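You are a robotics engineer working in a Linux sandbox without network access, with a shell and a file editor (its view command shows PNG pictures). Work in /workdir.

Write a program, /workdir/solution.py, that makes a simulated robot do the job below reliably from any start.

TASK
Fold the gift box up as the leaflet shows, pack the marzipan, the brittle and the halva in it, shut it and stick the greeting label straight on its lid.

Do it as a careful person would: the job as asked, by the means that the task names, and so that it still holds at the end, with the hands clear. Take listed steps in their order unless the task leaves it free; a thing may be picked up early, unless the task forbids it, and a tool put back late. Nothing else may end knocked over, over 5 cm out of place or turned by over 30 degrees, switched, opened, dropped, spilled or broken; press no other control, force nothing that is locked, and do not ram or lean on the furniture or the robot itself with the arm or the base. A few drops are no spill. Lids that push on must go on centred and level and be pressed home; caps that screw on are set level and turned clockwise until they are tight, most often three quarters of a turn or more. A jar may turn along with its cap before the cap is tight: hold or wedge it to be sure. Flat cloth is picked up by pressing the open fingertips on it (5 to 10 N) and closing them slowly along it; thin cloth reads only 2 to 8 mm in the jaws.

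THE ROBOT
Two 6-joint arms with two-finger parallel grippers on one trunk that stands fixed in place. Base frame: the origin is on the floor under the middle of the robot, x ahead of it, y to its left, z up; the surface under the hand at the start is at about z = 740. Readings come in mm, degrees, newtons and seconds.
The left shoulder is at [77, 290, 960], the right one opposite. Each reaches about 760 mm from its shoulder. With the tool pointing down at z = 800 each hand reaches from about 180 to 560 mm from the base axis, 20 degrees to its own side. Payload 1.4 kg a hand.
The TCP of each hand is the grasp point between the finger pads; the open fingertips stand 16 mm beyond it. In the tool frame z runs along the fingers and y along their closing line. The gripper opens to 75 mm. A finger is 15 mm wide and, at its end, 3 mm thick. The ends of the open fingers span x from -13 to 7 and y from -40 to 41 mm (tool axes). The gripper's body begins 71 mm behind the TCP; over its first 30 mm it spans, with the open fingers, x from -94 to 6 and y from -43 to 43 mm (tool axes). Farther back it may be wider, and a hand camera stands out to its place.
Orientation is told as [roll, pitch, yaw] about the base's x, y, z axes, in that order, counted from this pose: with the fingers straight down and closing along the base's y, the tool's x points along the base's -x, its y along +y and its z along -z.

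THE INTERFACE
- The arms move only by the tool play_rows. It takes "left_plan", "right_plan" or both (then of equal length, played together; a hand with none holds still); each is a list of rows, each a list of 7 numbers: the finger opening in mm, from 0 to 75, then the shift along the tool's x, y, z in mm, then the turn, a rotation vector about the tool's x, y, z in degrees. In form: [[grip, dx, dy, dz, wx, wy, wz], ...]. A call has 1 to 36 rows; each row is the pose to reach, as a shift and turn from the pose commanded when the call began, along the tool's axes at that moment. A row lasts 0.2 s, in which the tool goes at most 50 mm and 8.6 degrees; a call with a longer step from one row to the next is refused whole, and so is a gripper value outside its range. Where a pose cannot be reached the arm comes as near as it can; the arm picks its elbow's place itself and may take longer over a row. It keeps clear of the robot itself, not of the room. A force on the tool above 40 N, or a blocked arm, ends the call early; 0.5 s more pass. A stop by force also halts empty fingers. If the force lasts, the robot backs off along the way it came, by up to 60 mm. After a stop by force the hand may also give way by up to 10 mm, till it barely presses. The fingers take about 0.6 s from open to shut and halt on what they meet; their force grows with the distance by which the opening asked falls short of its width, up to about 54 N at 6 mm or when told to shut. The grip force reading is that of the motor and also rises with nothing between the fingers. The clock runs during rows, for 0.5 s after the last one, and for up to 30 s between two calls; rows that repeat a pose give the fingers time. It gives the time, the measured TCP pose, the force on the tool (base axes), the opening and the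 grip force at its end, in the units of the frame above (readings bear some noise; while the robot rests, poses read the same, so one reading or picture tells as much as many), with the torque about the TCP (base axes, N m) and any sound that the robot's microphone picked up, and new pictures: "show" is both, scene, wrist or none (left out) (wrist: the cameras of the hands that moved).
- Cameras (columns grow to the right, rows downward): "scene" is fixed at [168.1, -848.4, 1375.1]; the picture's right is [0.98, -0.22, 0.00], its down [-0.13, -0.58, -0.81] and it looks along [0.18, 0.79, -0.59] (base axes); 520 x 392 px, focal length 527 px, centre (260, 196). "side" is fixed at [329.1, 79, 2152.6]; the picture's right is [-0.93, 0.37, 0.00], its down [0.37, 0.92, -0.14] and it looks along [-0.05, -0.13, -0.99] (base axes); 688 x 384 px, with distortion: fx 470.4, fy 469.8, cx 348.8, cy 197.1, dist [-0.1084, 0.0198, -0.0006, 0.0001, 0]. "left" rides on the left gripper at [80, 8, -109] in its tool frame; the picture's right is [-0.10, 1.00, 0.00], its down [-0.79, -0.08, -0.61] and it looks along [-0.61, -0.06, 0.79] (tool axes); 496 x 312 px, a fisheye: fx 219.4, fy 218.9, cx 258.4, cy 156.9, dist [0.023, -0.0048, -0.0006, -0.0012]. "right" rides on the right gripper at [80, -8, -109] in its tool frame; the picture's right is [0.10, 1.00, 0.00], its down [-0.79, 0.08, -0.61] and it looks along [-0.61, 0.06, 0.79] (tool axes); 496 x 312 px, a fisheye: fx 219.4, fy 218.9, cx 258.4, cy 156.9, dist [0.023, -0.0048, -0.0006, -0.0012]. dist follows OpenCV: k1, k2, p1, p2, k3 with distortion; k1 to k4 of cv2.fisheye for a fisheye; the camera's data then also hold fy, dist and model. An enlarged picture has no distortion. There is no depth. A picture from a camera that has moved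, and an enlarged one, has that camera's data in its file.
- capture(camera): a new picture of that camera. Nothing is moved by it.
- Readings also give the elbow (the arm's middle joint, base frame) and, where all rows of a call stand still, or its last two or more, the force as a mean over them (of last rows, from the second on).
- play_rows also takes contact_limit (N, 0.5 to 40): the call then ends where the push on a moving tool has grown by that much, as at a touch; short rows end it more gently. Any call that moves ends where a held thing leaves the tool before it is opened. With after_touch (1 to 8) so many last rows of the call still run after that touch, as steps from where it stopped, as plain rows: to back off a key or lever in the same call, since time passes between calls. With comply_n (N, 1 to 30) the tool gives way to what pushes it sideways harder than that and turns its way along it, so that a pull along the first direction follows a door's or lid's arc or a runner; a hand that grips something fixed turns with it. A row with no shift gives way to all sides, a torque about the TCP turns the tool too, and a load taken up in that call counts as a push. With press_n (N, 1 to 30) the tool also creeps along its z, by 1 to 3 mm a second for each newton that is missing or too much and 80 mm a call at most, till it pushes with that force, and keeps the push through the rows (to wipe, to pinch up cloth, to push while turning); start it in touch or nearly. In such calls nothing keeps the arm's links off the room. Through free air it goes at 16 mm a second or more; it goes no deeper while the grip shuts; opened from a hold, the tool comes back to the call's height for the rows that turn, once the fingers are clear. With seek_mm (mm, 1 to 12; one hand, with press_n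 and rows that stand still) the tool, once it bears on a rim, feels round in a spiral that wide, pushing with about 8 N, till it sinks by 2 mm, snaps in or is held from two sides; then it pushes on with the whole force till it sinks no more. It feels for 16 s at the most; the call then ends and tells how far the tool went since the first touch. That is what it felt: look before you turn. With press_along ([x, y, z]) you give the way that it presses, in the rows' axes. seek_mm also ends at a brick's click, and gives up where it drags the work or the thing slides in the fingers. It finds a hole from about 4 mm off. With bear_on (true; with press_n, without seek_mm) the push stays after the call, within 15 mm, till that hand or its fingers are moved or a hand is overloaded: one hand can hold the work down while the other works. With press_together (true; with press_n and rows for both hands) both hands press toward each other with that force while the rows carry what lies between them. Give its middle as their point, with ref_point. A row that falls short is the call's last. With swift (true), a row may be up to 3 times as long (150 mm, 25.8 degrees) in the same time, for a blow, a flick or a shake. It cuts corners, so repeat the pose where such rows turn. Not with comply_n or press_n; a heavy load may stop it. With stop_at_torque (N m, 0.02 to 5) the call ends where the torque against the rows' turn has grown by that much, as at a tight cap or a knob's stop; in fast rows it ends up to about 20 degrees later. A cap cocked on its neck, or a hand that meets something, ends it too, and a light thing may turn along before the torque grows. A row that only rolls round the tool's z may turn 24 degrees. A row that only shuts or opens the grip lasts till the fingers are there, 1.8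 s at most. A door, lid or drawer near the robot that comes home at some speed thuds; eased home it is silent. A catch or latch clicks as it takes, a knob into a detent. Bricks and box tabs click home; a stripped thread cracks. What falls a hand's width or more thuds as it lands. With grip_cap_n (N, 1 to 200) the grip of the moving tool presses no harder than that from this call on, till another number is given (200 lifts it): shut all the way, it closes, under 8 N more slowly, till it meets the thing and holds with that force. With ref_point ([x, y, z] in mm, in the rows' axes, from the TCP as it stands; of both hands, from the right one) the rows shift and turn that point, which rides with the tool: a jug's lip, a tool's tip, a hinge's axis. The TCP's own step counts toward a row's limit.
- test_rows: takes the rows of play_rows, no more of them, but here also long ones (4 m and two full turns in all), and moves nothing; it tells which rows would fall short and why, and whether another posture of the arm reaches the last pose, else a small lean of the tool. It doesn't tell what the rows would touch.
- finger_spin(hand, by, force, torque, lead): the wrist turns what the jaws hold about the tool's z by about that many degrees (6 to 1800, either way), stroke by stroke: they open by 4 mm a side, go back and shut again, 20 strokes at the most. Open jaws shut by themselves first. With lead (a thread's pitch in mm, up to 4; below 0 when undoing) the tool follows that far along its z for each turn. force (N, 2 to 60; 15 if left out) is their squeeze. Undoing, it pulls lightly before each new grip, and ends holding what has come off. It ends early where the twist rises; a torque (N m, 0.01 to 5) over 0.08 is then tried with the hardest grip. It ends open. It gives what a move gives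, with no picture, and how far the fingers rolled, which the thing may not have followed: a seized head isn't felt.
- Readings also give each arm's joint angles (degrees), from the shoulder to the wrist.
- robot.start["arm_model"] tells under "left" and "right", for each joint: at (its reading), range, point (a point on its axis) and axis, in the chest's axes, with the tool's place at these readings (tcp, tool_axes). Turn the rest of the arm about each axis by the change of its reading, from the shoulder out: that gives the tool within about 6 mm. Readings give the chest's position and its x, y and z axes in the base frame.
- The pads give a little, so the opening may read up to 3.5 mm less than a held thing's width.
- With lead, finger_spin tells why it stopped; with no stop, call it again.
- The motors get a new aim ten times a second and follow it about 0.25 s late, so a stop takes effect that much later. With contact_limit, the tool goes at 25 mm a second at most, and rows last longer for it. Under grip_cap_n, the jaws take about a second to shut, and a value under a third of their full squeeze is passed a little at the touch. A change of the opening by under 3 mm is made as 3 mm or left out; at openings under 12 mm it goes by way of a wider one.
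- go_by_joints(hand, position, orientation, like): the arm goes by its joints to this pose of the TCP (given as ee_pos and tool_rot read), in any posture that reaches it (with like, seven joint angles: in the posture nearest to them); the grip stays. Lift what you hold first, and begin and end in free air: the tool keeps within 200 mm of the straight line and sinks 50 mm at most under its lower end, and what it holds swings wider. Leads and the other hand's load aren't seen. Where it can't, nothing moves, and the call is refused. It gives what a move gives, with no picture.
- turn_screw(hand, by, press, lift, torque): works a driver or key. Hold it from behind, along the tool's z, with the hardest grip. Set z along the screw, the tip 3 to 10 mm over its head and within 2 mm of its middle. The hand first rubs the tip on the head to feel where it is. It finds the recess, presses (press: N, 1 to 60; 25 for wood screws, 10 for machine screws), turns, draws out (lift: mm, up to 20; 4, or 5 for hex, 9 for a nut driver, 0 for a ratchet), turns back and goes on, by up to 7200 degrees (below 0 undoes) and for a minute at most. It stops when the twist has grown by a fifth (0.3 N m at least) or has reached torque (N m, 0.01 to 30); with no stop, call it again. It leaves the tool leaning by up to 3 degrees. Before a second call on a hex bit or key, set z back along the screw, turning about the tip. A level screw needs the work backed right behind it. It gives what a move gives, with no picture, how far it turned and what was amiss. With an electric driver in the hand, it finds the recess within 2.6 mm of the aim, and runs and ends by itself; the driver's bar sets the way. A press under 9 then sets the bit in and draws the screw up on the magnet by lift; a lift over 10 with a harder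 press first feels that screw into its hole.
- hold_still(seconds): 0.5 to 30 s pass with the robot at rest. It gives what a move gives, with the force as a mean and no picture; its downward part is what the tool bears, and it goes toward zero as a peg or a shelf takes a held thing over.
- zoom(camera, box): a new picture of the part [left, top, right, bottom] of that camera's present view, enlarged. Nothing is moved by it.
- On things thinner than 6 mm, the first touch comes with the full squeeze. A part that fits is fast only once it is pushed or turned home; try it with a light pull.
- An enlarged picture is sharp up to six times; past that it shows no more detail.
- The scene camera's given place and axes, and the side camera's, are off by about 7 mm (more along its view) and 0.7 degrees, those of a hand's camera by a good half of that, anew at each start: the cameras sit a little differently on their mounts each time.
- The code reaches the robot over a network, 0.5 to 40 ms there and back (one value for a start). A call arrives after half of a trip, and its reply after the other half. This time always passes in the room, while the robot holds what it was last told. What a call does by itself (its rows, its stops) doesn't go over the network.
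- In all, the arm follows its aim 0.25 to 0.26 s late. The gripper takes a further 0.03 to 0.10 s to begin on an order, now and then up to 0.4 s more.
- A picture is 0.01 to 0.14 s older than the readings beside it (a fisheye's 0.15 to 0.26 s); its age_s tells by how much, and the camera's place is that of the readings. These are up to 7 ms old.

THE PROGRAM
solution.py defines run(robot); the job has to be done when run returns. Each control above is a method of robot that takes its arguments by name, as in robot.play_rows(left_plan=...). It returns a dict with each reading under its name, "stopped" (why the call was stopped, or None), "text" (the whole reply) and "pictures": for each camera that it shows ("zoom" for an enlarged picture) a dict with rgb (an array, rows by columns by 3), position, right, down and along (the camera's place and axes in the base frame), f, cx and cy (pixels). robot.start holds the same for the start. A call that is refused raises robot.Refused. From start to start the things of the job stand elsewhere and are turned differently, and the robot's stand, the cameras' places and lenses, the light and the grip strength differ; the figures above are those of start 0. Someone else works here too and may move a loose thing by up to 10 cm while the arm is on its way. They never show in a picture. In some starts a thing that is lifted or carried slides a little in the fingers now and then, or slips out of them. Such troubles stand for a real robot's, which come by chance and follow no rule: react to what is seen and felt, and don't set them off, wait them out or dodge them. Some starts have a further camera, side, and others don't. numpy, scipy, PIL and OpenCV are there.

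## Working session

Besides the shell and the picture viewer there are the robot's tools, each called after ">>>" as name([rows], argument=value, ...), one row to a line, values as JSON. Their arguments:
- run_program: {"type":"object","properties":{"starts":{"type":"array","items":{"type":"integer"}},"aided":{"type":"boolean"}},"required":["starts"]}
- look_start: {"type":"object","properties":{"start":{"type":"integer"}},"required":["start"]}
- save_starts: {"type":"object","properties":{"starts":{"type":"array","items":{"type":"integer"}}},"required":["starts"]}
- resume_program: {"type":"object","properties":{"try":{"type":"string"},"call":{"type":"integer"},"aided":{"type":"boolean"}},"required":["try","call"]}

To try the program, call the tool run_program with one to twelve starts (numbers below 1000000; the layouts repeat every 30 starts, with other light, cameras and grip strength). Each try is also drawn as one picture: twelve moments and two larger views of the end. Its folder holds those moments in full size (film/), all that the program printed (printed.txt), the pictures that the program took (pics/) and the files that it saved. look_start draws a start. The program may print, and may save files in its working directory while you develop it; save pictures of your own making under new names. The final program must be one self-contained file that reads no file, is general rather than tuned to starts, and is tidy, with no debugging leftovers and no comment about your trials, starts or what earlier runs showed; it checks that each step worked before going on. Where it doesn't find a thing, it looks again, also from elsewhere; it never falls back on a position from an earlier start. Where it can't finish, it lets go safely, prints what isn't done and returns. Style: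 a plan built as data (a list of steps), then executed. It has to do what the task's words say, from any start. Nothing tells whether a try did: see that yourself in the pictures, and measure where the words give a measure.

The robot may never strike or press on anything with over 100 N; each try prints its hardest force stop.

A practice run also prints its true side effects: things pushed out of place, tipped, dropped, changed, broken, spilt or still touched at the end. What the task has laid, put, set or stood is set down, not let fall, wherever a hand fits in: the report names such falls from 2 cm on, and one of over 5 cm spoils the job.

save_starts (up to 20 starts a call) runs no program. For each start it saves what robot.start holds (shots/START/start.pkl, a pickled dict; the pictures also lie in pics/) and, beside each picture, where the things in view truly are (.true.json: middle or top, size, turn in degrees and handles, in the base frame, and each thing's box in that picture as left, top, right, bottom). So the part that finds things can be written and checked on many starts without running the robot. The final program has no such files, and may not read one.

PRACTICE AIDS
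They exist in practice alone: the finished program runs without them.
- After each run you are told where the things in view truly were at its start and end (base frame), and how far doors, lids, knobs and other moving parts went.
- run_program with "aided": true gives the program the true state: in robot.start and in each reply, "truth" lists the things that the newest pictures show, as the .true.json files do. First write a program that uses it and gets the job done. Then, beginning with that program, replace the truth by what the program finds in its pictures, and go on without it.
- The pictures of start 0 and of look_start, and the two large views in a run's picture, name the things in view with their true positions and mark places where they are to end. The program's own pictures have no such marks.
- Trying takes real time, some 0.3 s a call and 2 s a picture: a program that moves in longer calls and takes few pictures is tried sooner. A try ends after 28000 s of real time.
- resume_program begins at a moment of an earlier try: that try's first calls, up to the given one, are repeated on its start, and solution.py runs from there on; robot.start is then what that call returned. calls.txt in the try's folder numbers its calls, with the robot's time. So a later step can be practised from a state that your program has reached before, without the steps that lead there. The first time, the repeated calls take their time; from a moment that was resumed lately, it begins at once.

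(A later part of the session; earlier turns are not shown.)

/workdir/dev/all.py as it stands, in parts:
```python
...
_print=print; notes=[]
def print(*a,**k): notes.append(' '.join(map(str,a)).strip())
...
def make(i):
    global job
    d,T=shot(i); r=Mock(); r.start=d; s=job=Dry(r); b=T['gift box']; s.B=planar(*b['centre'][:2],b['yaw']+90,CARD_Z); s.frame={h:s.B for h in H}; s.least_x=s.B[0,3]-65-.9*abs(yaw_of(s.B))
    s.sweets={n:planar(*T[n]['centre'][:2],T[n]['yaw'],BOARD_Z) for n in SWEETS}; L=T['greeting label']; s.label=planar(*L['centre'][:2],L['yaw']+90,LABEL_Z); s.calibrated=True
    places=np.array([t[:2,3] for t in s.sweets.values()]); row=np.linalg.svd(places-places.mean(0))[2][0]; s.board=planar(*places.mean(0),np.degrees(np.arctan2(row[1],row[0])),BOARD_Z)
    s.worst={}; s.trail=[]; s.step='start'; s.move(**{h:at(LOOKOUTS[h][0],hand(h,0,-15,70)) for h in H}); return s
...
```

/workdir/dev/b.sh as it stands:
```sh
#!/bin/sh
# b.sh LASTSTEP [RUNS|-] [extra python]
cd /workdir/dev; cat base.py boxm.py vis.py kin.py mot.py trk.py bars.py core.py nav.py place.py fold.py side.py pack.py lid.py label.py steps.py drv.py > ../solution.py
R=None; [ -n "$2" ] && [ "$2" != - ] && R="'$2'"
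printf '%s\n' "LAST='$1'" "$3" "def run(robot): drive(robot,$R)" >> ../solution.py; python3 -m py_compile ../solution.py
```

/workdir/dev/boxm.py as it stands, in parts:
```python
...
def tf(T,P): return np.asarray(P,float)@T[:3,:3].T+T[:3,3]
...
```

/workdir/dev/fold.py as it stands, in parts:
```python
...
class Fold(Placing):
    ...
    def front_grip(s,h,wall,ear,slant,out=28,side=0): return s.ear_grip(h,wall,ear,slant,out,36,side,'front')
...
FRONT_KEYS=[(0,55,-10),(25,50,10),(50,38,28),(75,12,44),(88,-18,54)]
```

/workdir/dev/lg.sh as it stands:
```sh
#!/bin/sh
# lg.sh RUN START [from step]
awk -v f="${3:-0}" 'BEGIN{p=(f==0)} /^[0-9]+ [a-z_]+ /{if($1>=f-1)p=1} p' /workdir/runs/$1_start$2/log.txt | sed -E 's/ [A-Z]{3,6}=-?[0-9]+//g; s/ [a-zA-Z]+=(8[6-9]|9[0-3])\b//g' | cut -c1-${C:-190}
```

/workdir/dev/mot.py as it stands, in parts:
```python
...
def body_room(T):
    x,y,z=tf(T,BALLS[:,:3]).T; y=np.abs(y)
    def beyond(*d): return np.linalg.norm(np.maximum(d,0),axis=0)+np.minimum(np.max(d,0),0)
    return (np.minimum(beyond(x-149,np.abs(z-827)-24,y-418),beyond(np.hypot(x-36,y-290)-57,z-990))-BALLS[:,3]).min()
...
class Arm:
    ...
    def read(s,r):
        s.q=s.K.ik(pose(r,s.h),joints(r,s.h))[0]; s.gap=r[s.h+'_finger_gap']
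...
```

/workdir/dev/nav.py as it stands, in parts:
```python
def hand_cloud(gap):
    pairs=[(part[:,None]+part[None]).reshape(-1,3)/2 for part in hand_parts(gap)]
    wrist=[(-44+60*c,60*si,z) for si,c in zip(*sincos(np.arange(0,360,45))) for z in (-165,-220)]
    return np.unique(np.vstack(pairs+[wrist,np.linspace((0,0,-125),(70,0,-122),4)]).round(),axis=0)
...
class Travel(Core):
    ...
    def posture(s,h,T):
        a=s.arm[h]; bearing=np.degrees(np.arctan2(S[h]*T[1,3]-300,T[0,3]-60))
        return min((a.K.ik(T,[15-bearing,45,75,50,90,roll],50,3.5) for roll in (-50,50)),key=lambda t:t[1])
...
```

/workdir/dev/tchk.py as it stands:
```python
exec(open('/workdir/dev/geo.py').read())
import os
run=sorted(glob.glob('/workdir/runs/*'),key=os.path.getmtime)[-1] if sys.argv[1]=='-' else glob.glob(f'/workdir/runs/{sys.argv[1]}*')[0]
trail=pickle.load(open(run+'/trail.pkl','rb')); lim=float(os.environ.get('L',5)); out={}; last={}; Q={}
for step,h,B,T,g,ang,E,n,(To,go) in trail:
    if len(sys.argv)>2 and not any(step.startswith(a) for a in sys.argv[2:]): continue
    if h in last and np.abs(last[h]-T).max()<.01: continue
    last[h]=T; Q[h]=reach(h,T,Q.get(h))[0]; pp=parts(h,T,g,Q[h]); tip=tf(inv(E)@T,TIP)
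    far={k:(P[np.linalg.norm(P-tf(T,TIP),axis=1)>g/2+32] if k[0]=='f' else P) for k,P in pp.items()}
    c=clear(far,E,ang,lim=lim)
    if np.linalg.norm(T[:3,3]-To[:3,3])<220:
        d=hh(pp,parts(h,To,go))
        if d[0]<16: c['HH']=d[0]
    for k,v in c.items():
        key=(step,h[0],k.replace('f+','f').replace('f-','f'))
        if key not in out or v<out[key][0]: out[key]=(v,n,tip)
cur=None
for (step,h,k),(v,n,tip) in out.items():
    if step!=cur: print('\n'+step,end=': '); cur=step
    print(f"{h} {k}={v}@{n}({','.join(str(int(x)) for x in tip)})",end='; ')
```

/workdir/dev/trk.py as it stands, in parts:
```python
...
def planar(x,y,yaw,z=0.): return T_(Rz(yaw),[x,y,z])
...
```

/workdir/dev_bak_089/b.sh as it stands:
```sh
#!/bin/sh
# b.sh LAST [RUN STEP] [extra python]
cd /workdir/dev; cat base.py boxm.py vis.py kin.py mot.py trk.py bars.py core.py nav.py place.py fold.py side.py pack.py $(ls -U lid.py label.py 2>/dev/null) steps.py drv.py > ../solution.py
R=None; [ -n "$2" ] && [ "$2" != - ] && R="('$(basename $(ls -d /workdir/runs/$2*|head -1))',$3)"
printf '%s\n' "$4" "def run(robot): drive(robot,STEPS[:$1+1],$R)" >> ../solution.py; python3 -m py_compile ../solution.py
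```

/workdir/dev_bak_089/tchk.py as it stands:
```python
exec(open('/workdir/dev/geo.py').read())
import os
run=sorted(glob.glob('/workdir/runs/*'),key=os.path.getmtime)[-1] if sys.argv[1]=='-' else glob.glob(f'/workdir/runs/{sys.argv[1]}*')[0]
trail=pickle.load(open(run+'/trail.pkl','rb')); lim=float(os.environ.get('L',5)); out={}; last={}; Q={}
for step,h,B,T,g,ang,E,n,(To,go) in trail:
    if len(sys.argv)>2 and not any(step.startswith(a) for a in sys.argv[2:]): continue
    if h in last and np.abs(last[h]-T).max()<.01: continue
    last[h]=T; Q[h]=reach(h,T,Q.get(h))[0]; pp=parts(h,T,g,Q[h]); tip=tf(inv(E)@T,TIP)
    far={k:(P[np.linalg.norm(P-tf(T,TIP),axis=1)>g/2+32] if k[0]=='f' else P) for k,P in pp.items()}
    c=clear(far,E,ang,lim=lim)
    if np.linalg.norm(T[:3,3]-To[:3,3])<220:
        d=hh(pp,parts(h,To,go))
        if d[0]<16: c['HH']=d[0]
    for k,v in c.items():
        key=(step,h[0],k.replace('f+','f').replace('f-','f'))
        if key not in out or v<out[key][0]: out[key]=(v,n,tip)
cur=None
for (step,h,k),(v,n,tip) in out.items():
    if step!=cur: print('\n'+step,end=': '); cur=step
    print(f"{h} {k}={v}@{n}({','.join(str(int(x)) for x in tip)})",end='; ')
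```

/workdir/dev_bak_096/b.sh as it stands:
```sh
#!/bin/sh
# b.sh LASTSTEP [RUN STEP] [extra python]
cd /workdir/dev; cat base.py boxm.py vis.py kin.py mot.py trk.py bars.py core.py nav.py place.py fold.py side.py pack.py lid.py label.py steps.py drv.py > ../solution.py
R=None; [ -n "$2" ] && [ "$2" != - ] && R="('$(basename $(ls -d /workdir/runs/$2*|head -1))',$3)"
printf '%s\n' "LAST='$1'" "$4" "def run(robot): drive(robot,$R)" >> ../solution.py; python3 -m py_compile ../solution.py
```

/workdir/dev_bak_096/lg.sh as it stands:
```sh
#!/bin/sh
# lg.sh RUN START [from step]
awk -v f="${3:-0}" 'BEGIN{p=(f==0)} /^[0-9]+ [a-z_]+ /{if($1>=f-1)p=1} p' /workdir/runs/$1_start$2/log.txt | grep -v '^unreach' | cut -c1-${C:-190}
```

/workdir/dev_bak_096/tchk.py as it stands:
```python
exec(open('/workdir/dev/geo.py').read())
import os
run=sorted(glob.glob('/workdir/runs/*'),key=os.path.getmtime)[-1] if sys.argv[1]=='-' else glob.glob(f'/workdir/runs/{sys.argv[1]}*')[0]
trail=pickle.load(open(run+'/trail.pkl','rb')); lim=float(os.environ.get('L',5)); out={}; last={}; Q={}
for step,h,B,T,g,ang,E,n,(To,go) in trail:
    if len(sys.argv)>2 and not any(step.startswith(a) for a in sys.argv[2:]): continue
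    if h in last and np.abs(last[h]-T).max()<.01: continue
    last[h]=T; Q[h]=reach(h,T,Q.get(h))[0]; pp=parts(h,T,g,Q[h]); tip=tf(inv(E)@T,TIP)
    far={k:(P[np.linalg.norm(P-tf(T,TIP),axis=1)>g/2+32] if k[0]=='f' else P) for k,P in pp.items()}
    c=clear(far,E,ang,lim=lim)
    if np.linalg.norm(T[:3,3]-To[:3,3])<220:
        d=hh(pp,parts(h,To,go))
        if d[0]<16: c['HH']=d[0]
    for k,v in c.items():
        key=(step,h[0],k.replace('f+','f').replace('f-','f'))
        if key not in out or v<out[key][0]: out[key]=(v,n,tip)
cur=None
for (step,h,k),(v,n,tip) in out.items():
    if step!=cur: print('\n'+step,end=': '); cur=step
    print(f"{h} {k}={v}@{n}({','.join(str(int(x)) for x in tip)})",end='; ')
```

```bash
cd /workdir; cat dev/side.py
```

```text
ROOT=(YTOP+YIN)/2
def on_flap(h,outer,fold,r=42,off=0):
    """Distance from the middle and height of a spot on the outside of a side flap's inner wall, r from its crease."""
    p=tf(frames(side_angles('outer'+LR[h],outer,fold))['inner'+LR[h]],[0,S[h]*(YIN+r),-HALF_T-off])
    return abs(p[1]),p[2]
class Sides(Fold):
    def lift_side(s,h):
        """Prises up a side flap's edge, then takes hold of it and raises the flap, while the other hand pins the base."""
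        def pad(u,z,f=0,fz=0,lean=14,pitch=0,gap=40): return at([-8,S[h]*u,z],hand(h,lean,pitch),[1,S[h]*gap/2,15]),gap,[0,-S[h]*f,-fz]
        def grip(outer,gap=0,f=0): return pad(YW+68*sincos(outer)[1]+2+gap/4,68*sincos(outer)[0]+32,f,0,0,-25,gap)
        if h in s.holding: s.let_go(h); s.home(h)
        if OTHER[h] not in s.holding: s.hold(OTHER[h],(-7,-S[h]*42,HALF_T),Rz(-S[h]*12)@hand(OTHER[h],26,0,90),16,56)
        _,out,high=np.abs(tf(frames(s.ang)['inner'+LR[h]],[0,S[h]*YEDGE,0]))
        if high>42:
            start=s.ang['outer'+LR[h]]; out=max(out,YW+68*sincos(start)[1])+14
            s.aim(50,**{h:[pad(out,z,0,0,0,-25,50)[0] for z in (170,high+25)]}); s.follow({h:[pad(out,68*sincos(start)[0]+30,0,0,0,-25,50),grip(start,30)]})
        else:
            start=0; s.aim(40,**{h:[pad(240,110)[0],pad(240,30)[0]]})
            s.follow({h:[pad(240,12),pad(240,-1.5),pad(240,-1.5,0,4)]},hold=1); floor=max(-3,tf(inv(s.frame[h])@s.arm[h].pose(),[1,S[h]*20,15])[2])
            s.expect(floor<8,'the finger does not get down beside the flap')
            way=[pad(ROOT+r,floor+z,f,fz,np.interp(a,(8,30,45,68),(14,28,28,14))) for a,r,z,f,fz in prising(63.7,0,7,68)]
            s.follow({h:way+[pad(ROOT+18,44,1,0,10,-12),pad(ROOT+6,42,1,0,6,-24),pad(ROOT-8,40,1,0,0,-25,30)]},mm=6); s.wait(2)
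        s.follow({h:[grip(start,14),grip(start)]},hold=2,kw=dict(grip_cap_n=20)); s.gripping('the side flap',h)
        s.follow({h:[grip(a,0,a/40) for a in np.linspace(start,90,7)[1:]]}); s.wait(3); rose=np.linalg.norm(s.bot.err(h))<20
        s.follow({h:[grip(70),grip(52),grip(52,36),grip(52,36),(up(grip(52,36)[0],55),36),pad(205,135,0,0,10,-25,20)]},mm=18,kw=dict(grip_cap_n=200))
        s.expect(rose,'the side flap did not rise'); s.ang.update(side_angles('outer'+LR[h],42,15)); s.bot.heard.clear()
    def hold_side_wall(s,h):
        """Takes the box by a finished side wall and holds it down on the table."""
        if h in s.holding: return
        T=at([-12,S[h]*95,30],hand(h,0,-27)); s.aim(40,**{h:[up(T,110),up(T,60)]})
        s.follow({h:[(T,40),(T,0)]},hold=2,kw=dict(grip_cap_n=30)); s.gripping('the side wall',h)
        s.follow({h:[(T,0,[0,0,-13])]},hold=1); s.holding.add(h)
    def hold_back_wall(s,h):
        """Takes this side's back ear and sets it down on the base, so that the back wall stands upright."""
        def grip(wall): return frames({'back':wall})['back']@inv(frames({'back':90})['back'])@at([20,S[h]*97,20],hand(h,0,-36))
        s.let_go(h); first=grip(s.ang['back']); s.aim(40,**{h:[back_off(first,110),back_off(first,65)]})
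        s.follow({h:[(first,40),(first,0)]},hold=2,kw=dict(grip_cap_n=25)); s.gripping('the ear',h)
        s.follow({h:[(grip(80),0),(grip(90),0),(grip(90),0,[0,0,-7])]},hold=1); s.holding.add(h); s.ang['back']=90
    def jaws(s,h,upper,lower,force=(0,0),x=-4):
        """A waypoint with the two fingertips at these places (distance from the middle, height), pushing inward and down."""
        out,rise=lower[0]-upper[0],upper[1]-lower[1]; gap=np.hypot(out,rise)
        return at([x,S[h]*upper[0],upper[1]],hand(h,np.degrees(np.arctan2(rise,out)),-27),[1,-S[h]*gap/2,15]),gap,[0,-S[h]*force[0],-force[1]]
    def roll_side(s,h):
        """Stands a side's outer wall up with the lower finger, and folds the inner wall over the ears with the upper."""
        def cradle(outer,fold,height,off=0):
            upper=on_flap(h,outer,fold,42,off); return s.jaws(h,upper,(max(YW+4,upper[0]+40),height))
        way=[s.jaws(h,*k) for k in (((208,130),(222,127)),((208,70),(222,67)),((180,72),(200,62)),((150,78),(184,52)))]
        way+=[cradle(*k) for k in ((56,28,50),(72,28,46),(86,28,43))]
        way+=[s.jaws(h,*k) for k in (((68,80),(101,38),(0,1)),((64,64),(100,30),(0,2)),((59,46),(101,22),(0,2)),((58,30),(101,17),(0,2)),((66,17),(101,14),(0,2)),((76,13),(101,13),(0,3)))]
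        T=at([-4,S[h]*95,13],hand(h,0,-27))
        s.follow({h:way},mm=7); s.follow({h:[(T,16,[0,0,-3]),(T,0,[0,0,-3])]},hold=6); s.wait(2); print('   gap',s.arm[h].gap)
        if not 6<s.arm[h].gap<13: raise Trouble('the side wall is not folded over the ears')
        s.ang.update({'outer'+LR[h]:90,'top'+LR[h]:67,'inner'+LR[h]:113,'earF'+LR[h]:90,'earB'+LR[h]:90})
    def lock_side(s,h):
        """Turns the hand so that one finger keeps the inner wall over its slots while the other presses on its top, till the tabs click."""
        def straddle(turn,gap,z,out=0,down=0):
            lean,pitch,x=(np.interp(turn,(0,15,55,83),k) for k in ((0,0,-2,-3),(-32,-40,-40,-30),(-14,-16,-18,-12)))
            return at([x,S[h]*90.8,z],hand(h,lean,pitch,turn),[6,-S[h]*gap/2,15]),gap,[0,S[h]*out,-down]
        o=OTHER[h]; low=s.arm[h].goal; high=s.frame[h]@at([-9,S[h]*95.3,42],hand(h,0,-32))
        s.move(mm=8,hold=3,**{h:[(low,14),(low,14),(high,14),(high,0)]}); s.move(**{h:(high,0,[0,0,-4])}); s.holding.add(h); s.let_go(o)
        s.hold(o,(-30,S[o]*96,65.5) if o in s.locked else (-10,S[o]*135,HALF_T),hand(o,30,-20),16)
        s.frame[h]=s.frame[h]@planar(0,tf(inv(s.frame[h])@s.arm[h].pose(),TIP)[1]-S[h]*95.3,0); s.holding={o}
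        s.follow({h:[straddle(0,11,42),straddle(0,11,42),straddle(0,30,42,2),straddle(15,50,42,3)]+[straddle(a,66,42,3) for a in (35,55,70,83)]+[straddle(83,66,34,3)]},hold=1)
        s.follow({h:[straddle(83,66,33,3,9)]},hold=3)
        for force in (15,19,23,27,30):
            if s.bot.heard.count('click')<2: s.bot.press(h,force); print('   press',force,ints(s.bot.r[h+'_wrist_force']),ints(s.frame[h][:3,:3].T@s.bot.err(h)))
        s.wait(.5); s.expect('click' in s.bot.heard,'the tabs did not click'); T=planar(0,-S[h]*8,0)@straddle(83,66,40)[0]
        s.locked.add(h); s.ang.update({'top'+LR[h]:85,'inner'+LR[h]:95,'front':88,'back':88})
        s.follow({h:[straddle(83,66,35),(T,66),(up(back_off(T,50),50),66)]},mm=15); s.let_go(o); s.survey()
```

```bash
cd /workdir; for i in 1 4 6 13; do L=6 python3 dev/tchk.py dry${i}_ lift_front crease_front; echo; done; dev/b.sh crease_front 114 'MAXT=0; WATCH=("front","earFL","earFR")'
```

```text
lift_front: l rail/earBL=5@0(21,44,1); 

lift_front: l rail/earBL=5@0(21,45,1); 

lift_front: r wrist/tuck=1@0(21,-45,1); r rail/earBR=5@0(21,-45,1); r wrist/lid=2@0(21,-45,1); 

lift_front: l rail/earBL=5@0(21,45,1); 
```

>>> resume_program(try="114_start2", call=74, aided=true)

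```text
start 2: the program ran to its end; ended at 221 s after 37 calls; force stops 0; side effects: none; picture: runs/125_start2/film.png
truly, at the start (base frame, mm): gift box middle [274.0, 2.0, 741.0], turned -118.0 degrees; marzipan middle [409.0, 416.0, 757.0], turned -167.0 degrees; gift box inside top [278.0, 1.0, 743.0], turned -118.0 degrees; brittle middle [433.0, 337.0, 756.0], turned -163.0 degrees; halva middle [457.0, 259.0, 757.0], turned -159.0 degrees; greeting label middle [330.0, -393.0, 815.0], turned -87.0 degrees; gift box right outer wall middle [214.0, -113.0, 741.0], turned to 0.0 degrees (shut 90.0, open 0.0); gift box back wall middle [357.0, -41.0, 741.0], turned to -0.0 degrees (shut 90.0, open 0.0); gift box right back ear middle [298.0, -149.0, 741.0], turned to 0.0 degrees (shut 90.0, open 0.0); gift box front wall middle [192.0, 46.0, 741.0], turned to 0.0 degrees (shut 90.0, open 0.0); gift box right wall top middle [197.0, -144.0, 741.0], turned to 0.0 degrees (shut 90.0, open 0.0); gift box right front ear middle [136.0, -63.0, 741.0], turned to -0.0 degrees (shut 90.0, open 0.0); gift box right inner wall middle [181.0, -174.0, 741.0], turned to 0.0 degrees (shut 90.0, open 0.0); gift box left inner wall middle [367.0, 179.0, 741.0], turned to 0.0 degrees (shut 90.0, open 0.0); gift box left front ear middle [250.0, 153.0, 741.0], turned to -0.0 degrees (shut 90.0, open 0.0); gift box left outer wall middle [335.0, 117.0, 741.0], turned to 0.0 degrees (shut 90.0, open 0.0)
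truly, at the end (base frame, mm): gift box middle [400.0, -75.0, 741.0], turned -97.0 degrees; marzipan middle [409.0, 416.0, 757.0], turned -167.0 degrees; gift box inside top [404.0, -75.0, 743.0], turned -97.0 degrees; brittle middle [433.0, 337.0, 756.0], turned -163.0 degrees; halva middle [457.0, 259.0, 757.0], turned -159.0 degrees; greeting label middle [328.0, -427.0, 815.0], turned -73.0 degrees; gift box left lid wing middle [511.0, 23.0, 860.0], turned to 0.1 degrees (shut 90.0, open 0.0); gift box right lid wing middle [485.0, -196.0, 860.0], turned to -1.3 degrees (shut 90.0, open 0.0); gift box right front ear middle [319.0, -188.0, 771.0], turned to -3.4 degrees (shut 90.0, open 0.0); gift box left front ear middle [350.0, 55.0, 771.0], turned to -1.1 degrees (shut 90.0, open 0.0); gift box left back ear middle [479.0, 38.0, 772.0], turned to 12.3 degrees (shut 90.0, open 0.0); gift box right wall top middle [380.0, -238.0, 742.0], turned to 0.9 degrees (shut 90.0, open 0.0); gift box right back ear middle [453.0, -204.0, 771.0], turned to 4.4 degrees (shut 90.0, open 0.0); gift box right inner wall middle [376.0, -272.0, 743.0], turned to 0.9 degrees (shut 90.0, open 0.0); gift box left wall top middle [420.0, 89.0, 742.0], turned to 0.8 degrees (shut 90.0, open 0.0); gift box right outer wall middle [384.0, -204.0, 742.0], turned to 0.0 degrees (shut 90.0, open 0.0)
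truly, parts that move: gift box right outer wall turns from 90 (shut) to 0 (open) degrees: 0 at the start, 0 to 0.1 on the way, 0 at the end; gift box back wall turns from 90 (shut) to 0 (open) degrees: -0 at the start, -0 to 74 on the way, 72.6 at the end; gift box right back ear turns from 90 (shut) to 0 (open) degrees: 0 at the start, 0 to 4.4 on the way, 4.4 at the end; gift box front wall turns from 90 (shut) to 0 (open) degrees: 0 at the start, 0 to 140.9 on the way, 83.1 at the end; gift box right wall top turns from 90 (shut) to 0 (open) degrees: 0 at the start, 0 to 1 on the way, 0.9 at the end; gift box right front ear turns from 90 (shut) to 0 (open) degrees: -0 at the start, -15.5 to 53.3 on the way, -3.4 at the end; gift box right inner wall turns from 90 (shut) to 0 (open) degrees: 0 at the start, 0 to 1.1 on the way, 0.9 at the end; gift box left inner wall turns from 90 (shut) to 0 (open) degrees: 0 at the start, 0 to 0.1 on the way, 0 at the end
END 8crease_front 111 []
```

>>> resume_program(try="114_start6", call=80, aided=true)

```text
start 6: the program ran to its end; ended at 228 s after 37 calls; force stops 0; side effects: none; picture: runs/126_start6/film.png
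truly, at the start (base frame, mm): gift box middle [304.0, 100.0, 741.0], turned -58.0 degrees; marzipan middle [520.0, 433.0, 757.0], turned 88.0 degrees; gift box inside top [308.0, 102.0, 743.0], turned -58.0 degrees; brittle middle [438.0, 430.0, 756.0], turned 92.0 degrees; halva middle [356.0, 426.0, 757.0], turned 96.0 degrees; greeting label middle [412.0, -290.0, 815.0], turned -85.0 degrees; gift box front wall middle [226.0, 50.0, 741.0], turned to 0.0 degrees (shut 90.0, open 0.0); gift box right front ear middle [292.0, -53.0, 741.0], turned to -0.0 degrees (shut 90.0, open 0.0); gift box right outer wall middle [374.0, -10.0, 741.0], turned to 0.0 degrees (shut 90.0, open 0.0); gift box right wall top middle [392.0, -40.0, 741.0], turned to 0.0 degrees (shut 90.0, open 0.0); gift box right inner wall middle [411.0, -69.0, 741.0], turned to 0.0 degrees (shut 90.0, open 0.0); gift box back wall middle [383.0, 149.0, 741.0], turned to -0.0 degrees (shut 90.0, open 0.0); gift box right back ear middle [447.0, 45.0, 741.0], turned to 0.0 degrees (shut 90.0, open 0.0); gift box left front ear middle [161.0, 154.0, 741.0], turned to -0.0 degrees (shut 90.0, open 0.0); gift box left outer wall middle [235.0, 210.0, 741.0], turned to 0.0 degrees (shut 90.0, open 0.0); gift box left wall top middle [216.0, 239.0, 741.0], turned to 0.0 degrees (shut 90.0, open 0.0)
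truly, at the end (base frame, mm): gift box middle [404.0, 56.0, 741.0], turned -84.0 degrees; marzipan middle [520.0, 433.0, 757.0], turned 88.0 degrees; gift box inside top [408.0, 57.0, 743.0], turned -84.0 degrees; brittle middle [438.0, 430.0, 756.0], turned 92.0 degrees; halva middle [356.0, 426.0, 757.0], turned 96.0 degrees; greeting label middle [412.0, -290.0, 815.0], turned -85.0 degrees; gift box left lid wing middle [487.0, 176.0, 861.0], turned to -1.3 degrees (shut 90.0, open 0.0); gift box right lid wing middle [511.0, -43.0, 861.0], turned to 0.1 degrees (shut 90.0, open 0.0); gift box left front ear middle [324.0, 170.0, 771.0], turned to -3.5 degrees (shut 90.0, open 0.0); gift box right front ear middle [353.0, -73.0, 771.0], turned to -1.2 degrees (shut 90.0, open 0.0); gift box left back ear middle [458.0, 185.0, 771.0], turned to 3.7 degrees (shut 90.0, open 0.0); gift box left wall top middle [386.0, 220.0, 742.0], turned to 0.8 degrees (shut 90.0, open 0.0); gift box left inner wall middle [382.0, 254.0, 743.0], turned to 0.9 degrees (shut 90.0, open 0.0); gift box left outer wall middle [390.0, 185.0, 742.0], turned to 0.0 degrees (shut 90.0, open 0.0); gift box right back ear middle [482.0, -58.0, 772.0], turned to 11.4 degrees (shut 90.0, open 0.0); gift box right wall top middle [422.0, -108.0, 742.0], turned to 0.9 degrees (shut 90.0, open 0.0)
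truly, parts that move: gift box front wall turns from 90 (shut) to 0 (open) degrees: 0 at the start, 0 to 141.3 on the way, 83.5 at the end; gift box right front ear turns from 90 (shut) to 0 (open) degrees: -0 at the start, -13.4 to 8.3 on the way, -1.2 at the end; gift box right outer wall turns from 90 (shut) to 0 (open) degrees: 0 at the start, 0 to 3.9 on the way, 0.4 at the end; gift box right wall top turns from 90 (shut) to 0 (open) degrees: 0 at the start, 0 to 1.3 on the way, 0.9 at the end; gift box right inner wall turns from 90 (shut) to 0 (open) degrees: 0 at the start, 0 to 0.3 on the way, 0.3 at the end; gift box back wall turns from 90 (shut) to 0 (open) degrees: -0 at the start, -0 to 139.3 on the way, 74.4 at the end; gift box right back ear turns from 90 (shut) to 0 (open) degrees: 0 at the start, -5.3 to 60.4 on the way, 11.4 at the end; gift box left front ear turns from 90 (shut) to 0 (open) degrees: -0 at the start, -16.4 to 53.8 on the way, -3.5 at the end
END 8crease_front 117 []
```

```bash
cd /workdir; C=200 dev/lg.sh 125 2; C=200 dev/lg.sh 126 6; python3 - <<'EOF'
import pickle,glob
for f in sorted(glob.glob('/workdir/runs/114_start2/state*.pkl'))+sorted(glob.glob('/workdir/runs/125_start2/state*.pkl')):
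    d=pickle.load(open(f,'rb')); t=d['things'].get('greeting label'); print(f[-22:],d['step'],t and (t['centre'],t['yaw']))
EOF
```

```text
to right
   hold 0.4 -2.4 -3,4,18
   held 402,-68,-8  earFL=-1 earFR=-16 e-3,1,0 e-1,3,1
7 lift_front @ 99 396,-73,-9,0  back=73 earBL=12 front=48
   held 400,-76,-7  earFL=-12 earFR=-15 front=141 e-6,-6,-2 e-3,3,-1
8 crease_front @ 111 400,-75,-7,0 earBL=12 earBR=4
to left
   hold -0.0 -2.1 -2,-2,18
   held 401,54,8  earFL=-13 earFR=-1 e-5,-4,2 e-3,-0,-0
7 lift_front @ 105 403,56,7,0  back=74 earBR=12 front=49
   held 404,56,6  earFL=-16 earFR=-13 front=141 e-5,-1,-2 e-1,1,-2
  look#5 lr 864 0.87 d-9,6,1 earFL=4(-4)
8 crease_front @ 117 404,56,6,0 earBR=11
/114_start2/state0.pkl 0find_blank ([330.0, -393.0, 815.0], -87.0)
/114_start2/state1.pkl 1calibrate ([330.0, -393.0, 815.0], -87.0)
/114_start2/state2.pkl 2find_things ([330.0, -393.0, 815.0], -87.0)
/114_start2/state3.pkl 3drag_blank ([330.0, -393.0, 815.0], -87.0)
/114_start2/state4.pkl 4prise_back_ears ([330.0, -393.0, 815.0], -87.0)
/114_start2/state5.pkl 5raise_back ([330.0, -393.0, 815.0], -87.0)
/114_start2/state6.pkl 6crease_back ([330.0, -393.0, 815.0], -87.0)
/114_start2/state8.pkl 8recover ([330.0, -393.0, 815.0], -87.0)
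/125_start2/state7.pkl 7lift_front ([328.0, -427.0, 815.0], -73.0)
/125_start2/state8.pkl 8crease_front ([328.0, -427.0, 815.0], -73.0)
```

View /workdir/runs/125_start2/film.png

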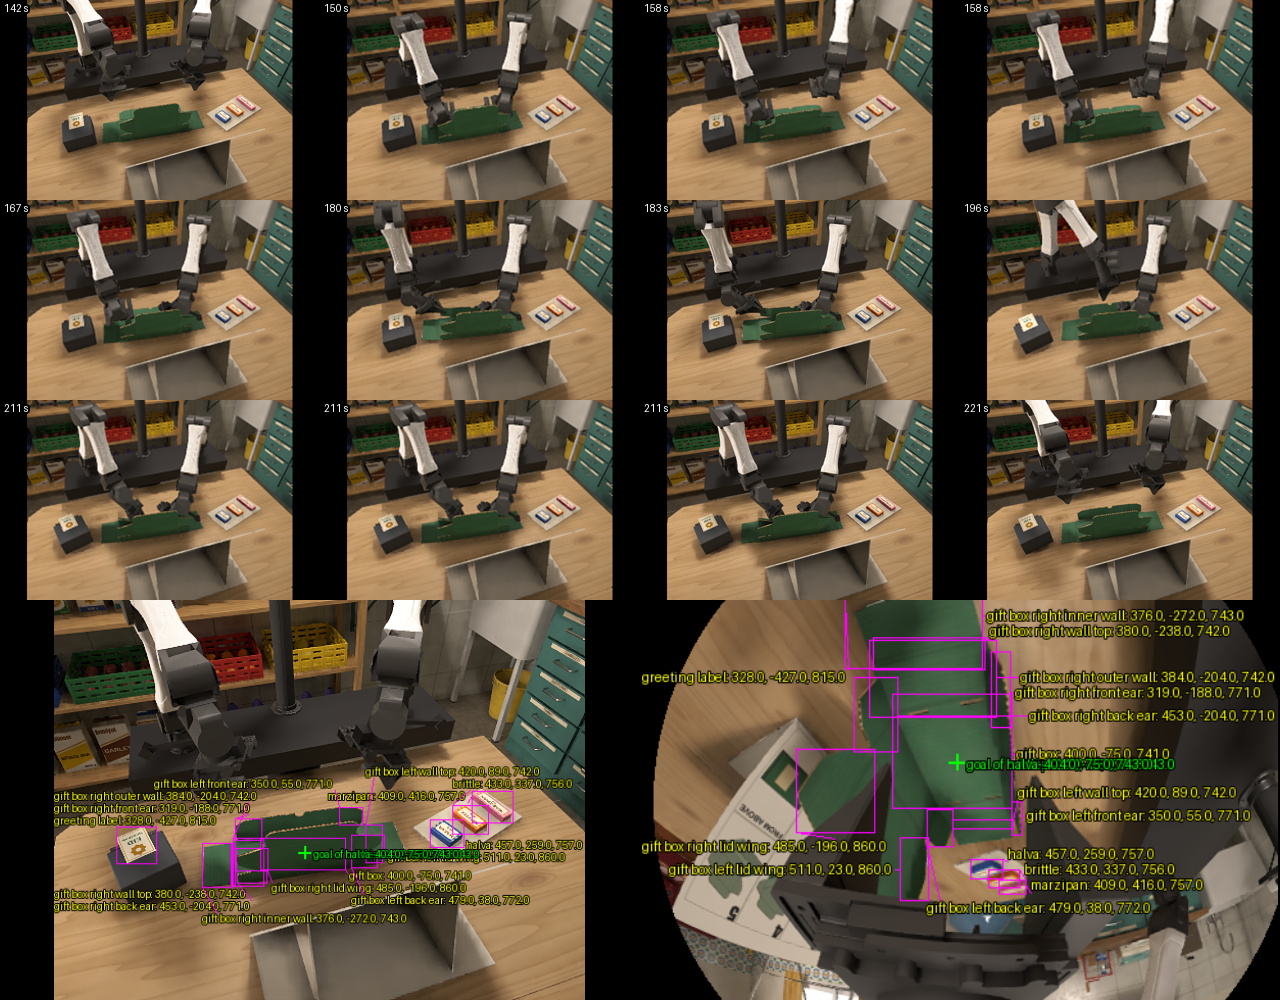

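```bash
cd /workdir; cat > dev/x2.py <<'EOF'
import sys; sys.argv=['x','end']
exec(open('/workdir/dev/all.py').read().split("if __name__")[0])
s=make(0)
def low(T):
    P=tf(T,hand_cloud(0)); return P[np.abs(P[:,1])>240,2].min(initial=999)
for k in FRONT_KEYS+[(25,55,15),(25,60,20),(50,45,38),(50,50,40),(50,38,45),(75,12,55),(75,30,55),(75,12,62),(70,20,55),(80,-18,62),(80,-18,70),(70,-18,62),(70,-18,70),(60,-18,70),(70,-10,60),(60,0,60)]:
    o=[]
    for h,y,a in (('right',-110,10),('right',-70,0),('right',0,0),('right',-70,-8),('left',50,0),('left',0,0),('left',-70,0),('left',-110,-8)):
        T=planar(390,y,a,CARD_Z)@s.front_grip(h,*k); q,e=s.posture(h,T); o.append(f'{e:.0f}/{min(99,body_room(T)):.0f}/{q[5]:.0f}/{q[2]:.0f}'.ljust(15))
    _print(str(k).ljust(14),f"{low(s.front_grip('right',*k)):4.0f}",*o)
EOF
OMP_NUM_THREADS=1 python3 dev/x2.py
```

```text
(0, 55, -10)    127 0/93/-22/108    0/58/-2/122     0/58/13/122     0/34/9/132      0/58/2/123      0/58/13/122     0/58/27/118     0/86/21/103    
(25, 50, 10)    121 0/99/-11/102    0/77/8/119      0/77/24/121     0/55/19/130     0/77/12/120     0/77/24/121     0/77/39/118     0/99/33/103    
(50, 38, 28)     36 0/99/5/99       0/99/24/119     0/99/41/123     0/80/35/131     0/99/29/120     0/99/41/123     0/99/58/122     0/99/52/107    
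(75, 12, 44)     20 0/99/37/110     0/96/58/131     0/96/79/137     0/72/71/144     0/96/64/134     0/96/79/137     0/96/97/138     0/99/92/124    
(88, -18, 54)    44 0/97/77/134     0/59/103/153    2/59/114/151    1/31/114/162    0/59/109/155    2/59/114/151    6/59/114/139    5/89/114/130   
(25, 55, 15)    144 0/99/-7/109     0/71/13/124     0/71/28/124     0/53/24/134     0/71/17/124     0/71/28/124     0/71/42/120     0/94/36/106    
(25, 60, 20)    163 0/91/-3/115     0/65/17/128     0/65/32/126     0/49/29/137     0/65/22/128     0/65/32/126     0/65/44/121     0/85/38/107    
(50, 45, 38)     77 0/99/11/109     0/91/30/126     0/91/46/127     0/75/41/136     0/91/35/126     0/91/46/127     0/91/60/124     0/99/55/109    
(50, 50, 40)    157 0/99/11/110     0/92/30/125     0/92/45/125     0/77/41/134     0/92/35/125     0/92/45/125     0/92/58/120     0/99/52/106    
(50, 38, 45)     59 0/95/17/120     0/71/39/137     0/71/56/139     0/57/51/147     0/71/44/138     0/71/56/139     0/71/70/135     0/90/65/122    
(75, 12, 55)     44 0/99/46/120     0/92/68/138     0/92/86/141     0/69/80/149     0/92/73/140     0/92/86/141     0/92/101/139    0/99/96/126    
(75, 30, 55)     56 0/99/34/107     0/99/52/123     0/99/67/125     0/93/63/134     0/99/57/124     0/99/67/124     0/99/81/121     0/99/76/107    
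(75, 12, 62)     58 0/99/51/125     0/89/73/142     0/89/90/143     0/67/85/151     0/89/78/142     0/89/90/143     0/89/104/139    0/99/99/126    
(70, 20, 55)     49 0/99/39/119     0/96/60/137     0/96/77/139     0/72/72/148     0/96/65/138     0/96/77/139     0/96/92/136     0/99/87/123    
(80, -18, 62)    55 0/89/80/143     0/51/107/160    3/51/114/155    2/23/114/166    0/51/113/161    3/51/114/155    7/51/114/144    5/81/114/135   
(80, -18, 70)    78 0/87/86/145     0/49/112/159    4/49/114/152    3/22/114/162    1/49/114/158    4/49/114/152    7/49/114/140    6/79/114/131   
(70, -18, 62)    46 0/70/77/151     0/31/107/169    3/31/114/164    3/9/114/172     0/31/113/170    3/31/114/164    7/31/114/153    5/62/114/145   
(70, -18, 70)    73 0/77/83/155     0/40/112/169    4/40/114/161    3/13/114/172    1/40/114/168    4/40/114/161    8/40/114/151    6/70/114/142   
(60, -18, 70)    65 0/40/81/163     2/8/106/172     4/8/114/170     5/-2/114/172    3/8/114/172     4/8/114/170     8/8/114/160     6/33/114/152   
(70, -10, 60)    41 0/88/67/144     0/50/95/163     0/50/114/164    1/23/109/172    0/50/101/164    0/50/114/164    4/50/114/153    3/82/114/144   
(60, 0, 60)      29 0/84/55/145     0/47/83/164     0/47/104/166    1/19/95/172     0/47/89/165     0/47/104/166    1/47/114/159    0/80/112/150   
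```

```bash
cd /workdir; cat > dev/x2.py <<'EOF'
import sys; sys.argv=['x','end']
exec(open('/workdir/dev/all.py').read().split("if __name__")[0])
s=make(0)
def low(T):
    P=tf(T,hand_cloud(0)); return P[np.abs(P[:,1])>240,2].min(initial=999)
for k in [(0,52,-10),(25,52,10),(25,52,20),(50,52,32),(50,52,45),(50,55,45),(65,52,55),(78,52,55),(78,52,65),(78,52,75),(78,40,70),(78,30,75),(85,20,80),(85,0,80),(85,-10,85)]:
    o=[]
    for h,y,a in (('right',-110,10),('right',-70,0),('right',0,0),('right',-70,-8),('left',50,0),('left',0,0),('left',-70,0),('left',-110,-8)):
        T=planar(390,y,a,CARD_Z)@s.front_grip(h,*k); q,e=s.posture(h,T); o.append(f'{e:.0f}/{min(99,body_room(T)):.0f}/{q[5]:.0f}/{q[2]:.0f}'.ljust(15))
    _print(str(k).ljust(14),f"{low(s.front_grip('right',*k)):4.0f}",*o)
EOF
OMP_NUM_THREADS=1 python3 dev/x2.py
```

```text
(0, 52, -10)    119 0/93/-25/107    0/56/-5/122     0/56/11/123     0/30/7/132      0/56/-0/123     0/56/11/123     0/56/26/119     0/85/20/104    
(25, 52, 10)    126 0/99/-10/102    0/80/8/119      0/80/24/120     0/59/19/130     0/80/13/119     0/80/24/120     0/80/38/117     0/99/33/102    
(25, 52, 20)    142 0/85/-6/115     0/55/16/131     0/55/32/131     0/37/28/141     0/55/21/131     0/55/32/131     0/55/46/128     0/78/40/114    
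(50, 52, 32)    142 0/99/7/100      0/99/24/115     0/99/38/115     0/95/34/125     0/99/28/116     0/99/38/115     0/99/51/111     0/99/46/96     
(50, 52, 45)    171 0/99/13/116     0/83/33/129     0/83/47/128     0/70/44/137     0/83/37/129     0/83/47/128     0/83/60/122     0/99/54/109    
(50, 55, 45)    177 0/99/13/115     0/86/32/127     0/86/46/125     0/72/43/135     0/86/36/127     0/86/46/125     0/86/58/119     0/99/52/106    
(65, 52, 55)    178 0/99/21/108     0/99/39/120     0/99/51/118     0/99/48/128     0/99/42/120     0/99/51/118     0/99/62/111     0/99/57/97     
(78, 52, 55)    158 0/99/23/90      0/99/38/103     0/99/49/101     0/99/46/113     0/99/41/103     0/99/49/101     0/99/59/94      0/99/55/76     
(78, 52, 65)    183 0/99/27/102     0/99/43/112     0/99/55/108     0/99/52/120     0/99/46/111     0/99/55/108     0/99/65/101     0/99/60/85     
(78, 52, 75)    999 0/99/31/112     0/99/48/120     0/99/60/115     0/99/58/126     0/99/52/119     0/99/60/115     0/99/70/106     0/99/65/92     
(78, 40, 70)    188 0/99/37/112     0/99/55/123     0/99/67/120     0/99/64/131     0/99/58/123     0/99/67/120     0/99/78/113     0/99/73/99     
(78, 30, 75)    106 0/99/47/121     0/99/66/132     0/99/79/128     0/87/76/139     0/99/70/131     0/99/79/128     0/99/91/121     0/99/85/109    
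(85, 20, 80)    123 0/99/58/121     0/99/77/130     0/99/91/126     0/87/88/137     0/99/81/129     0/99/91/126     0/99/102/119    0/99/96/106    
(85, 0, 80)     194 0/99/76/131     0/89/97/140     0/89/112/137    0/63/109/147    0/89/102/140    0/89/112/137    3/89/114/126    1/99/114/117   
(85, -10, 85)   203 0/99/89/136     0/72/112/143    3/72/114/136    2/45/114/147    0/72/114/142    3/72/114/136    6/72/114/124    4/99/114/115   
```

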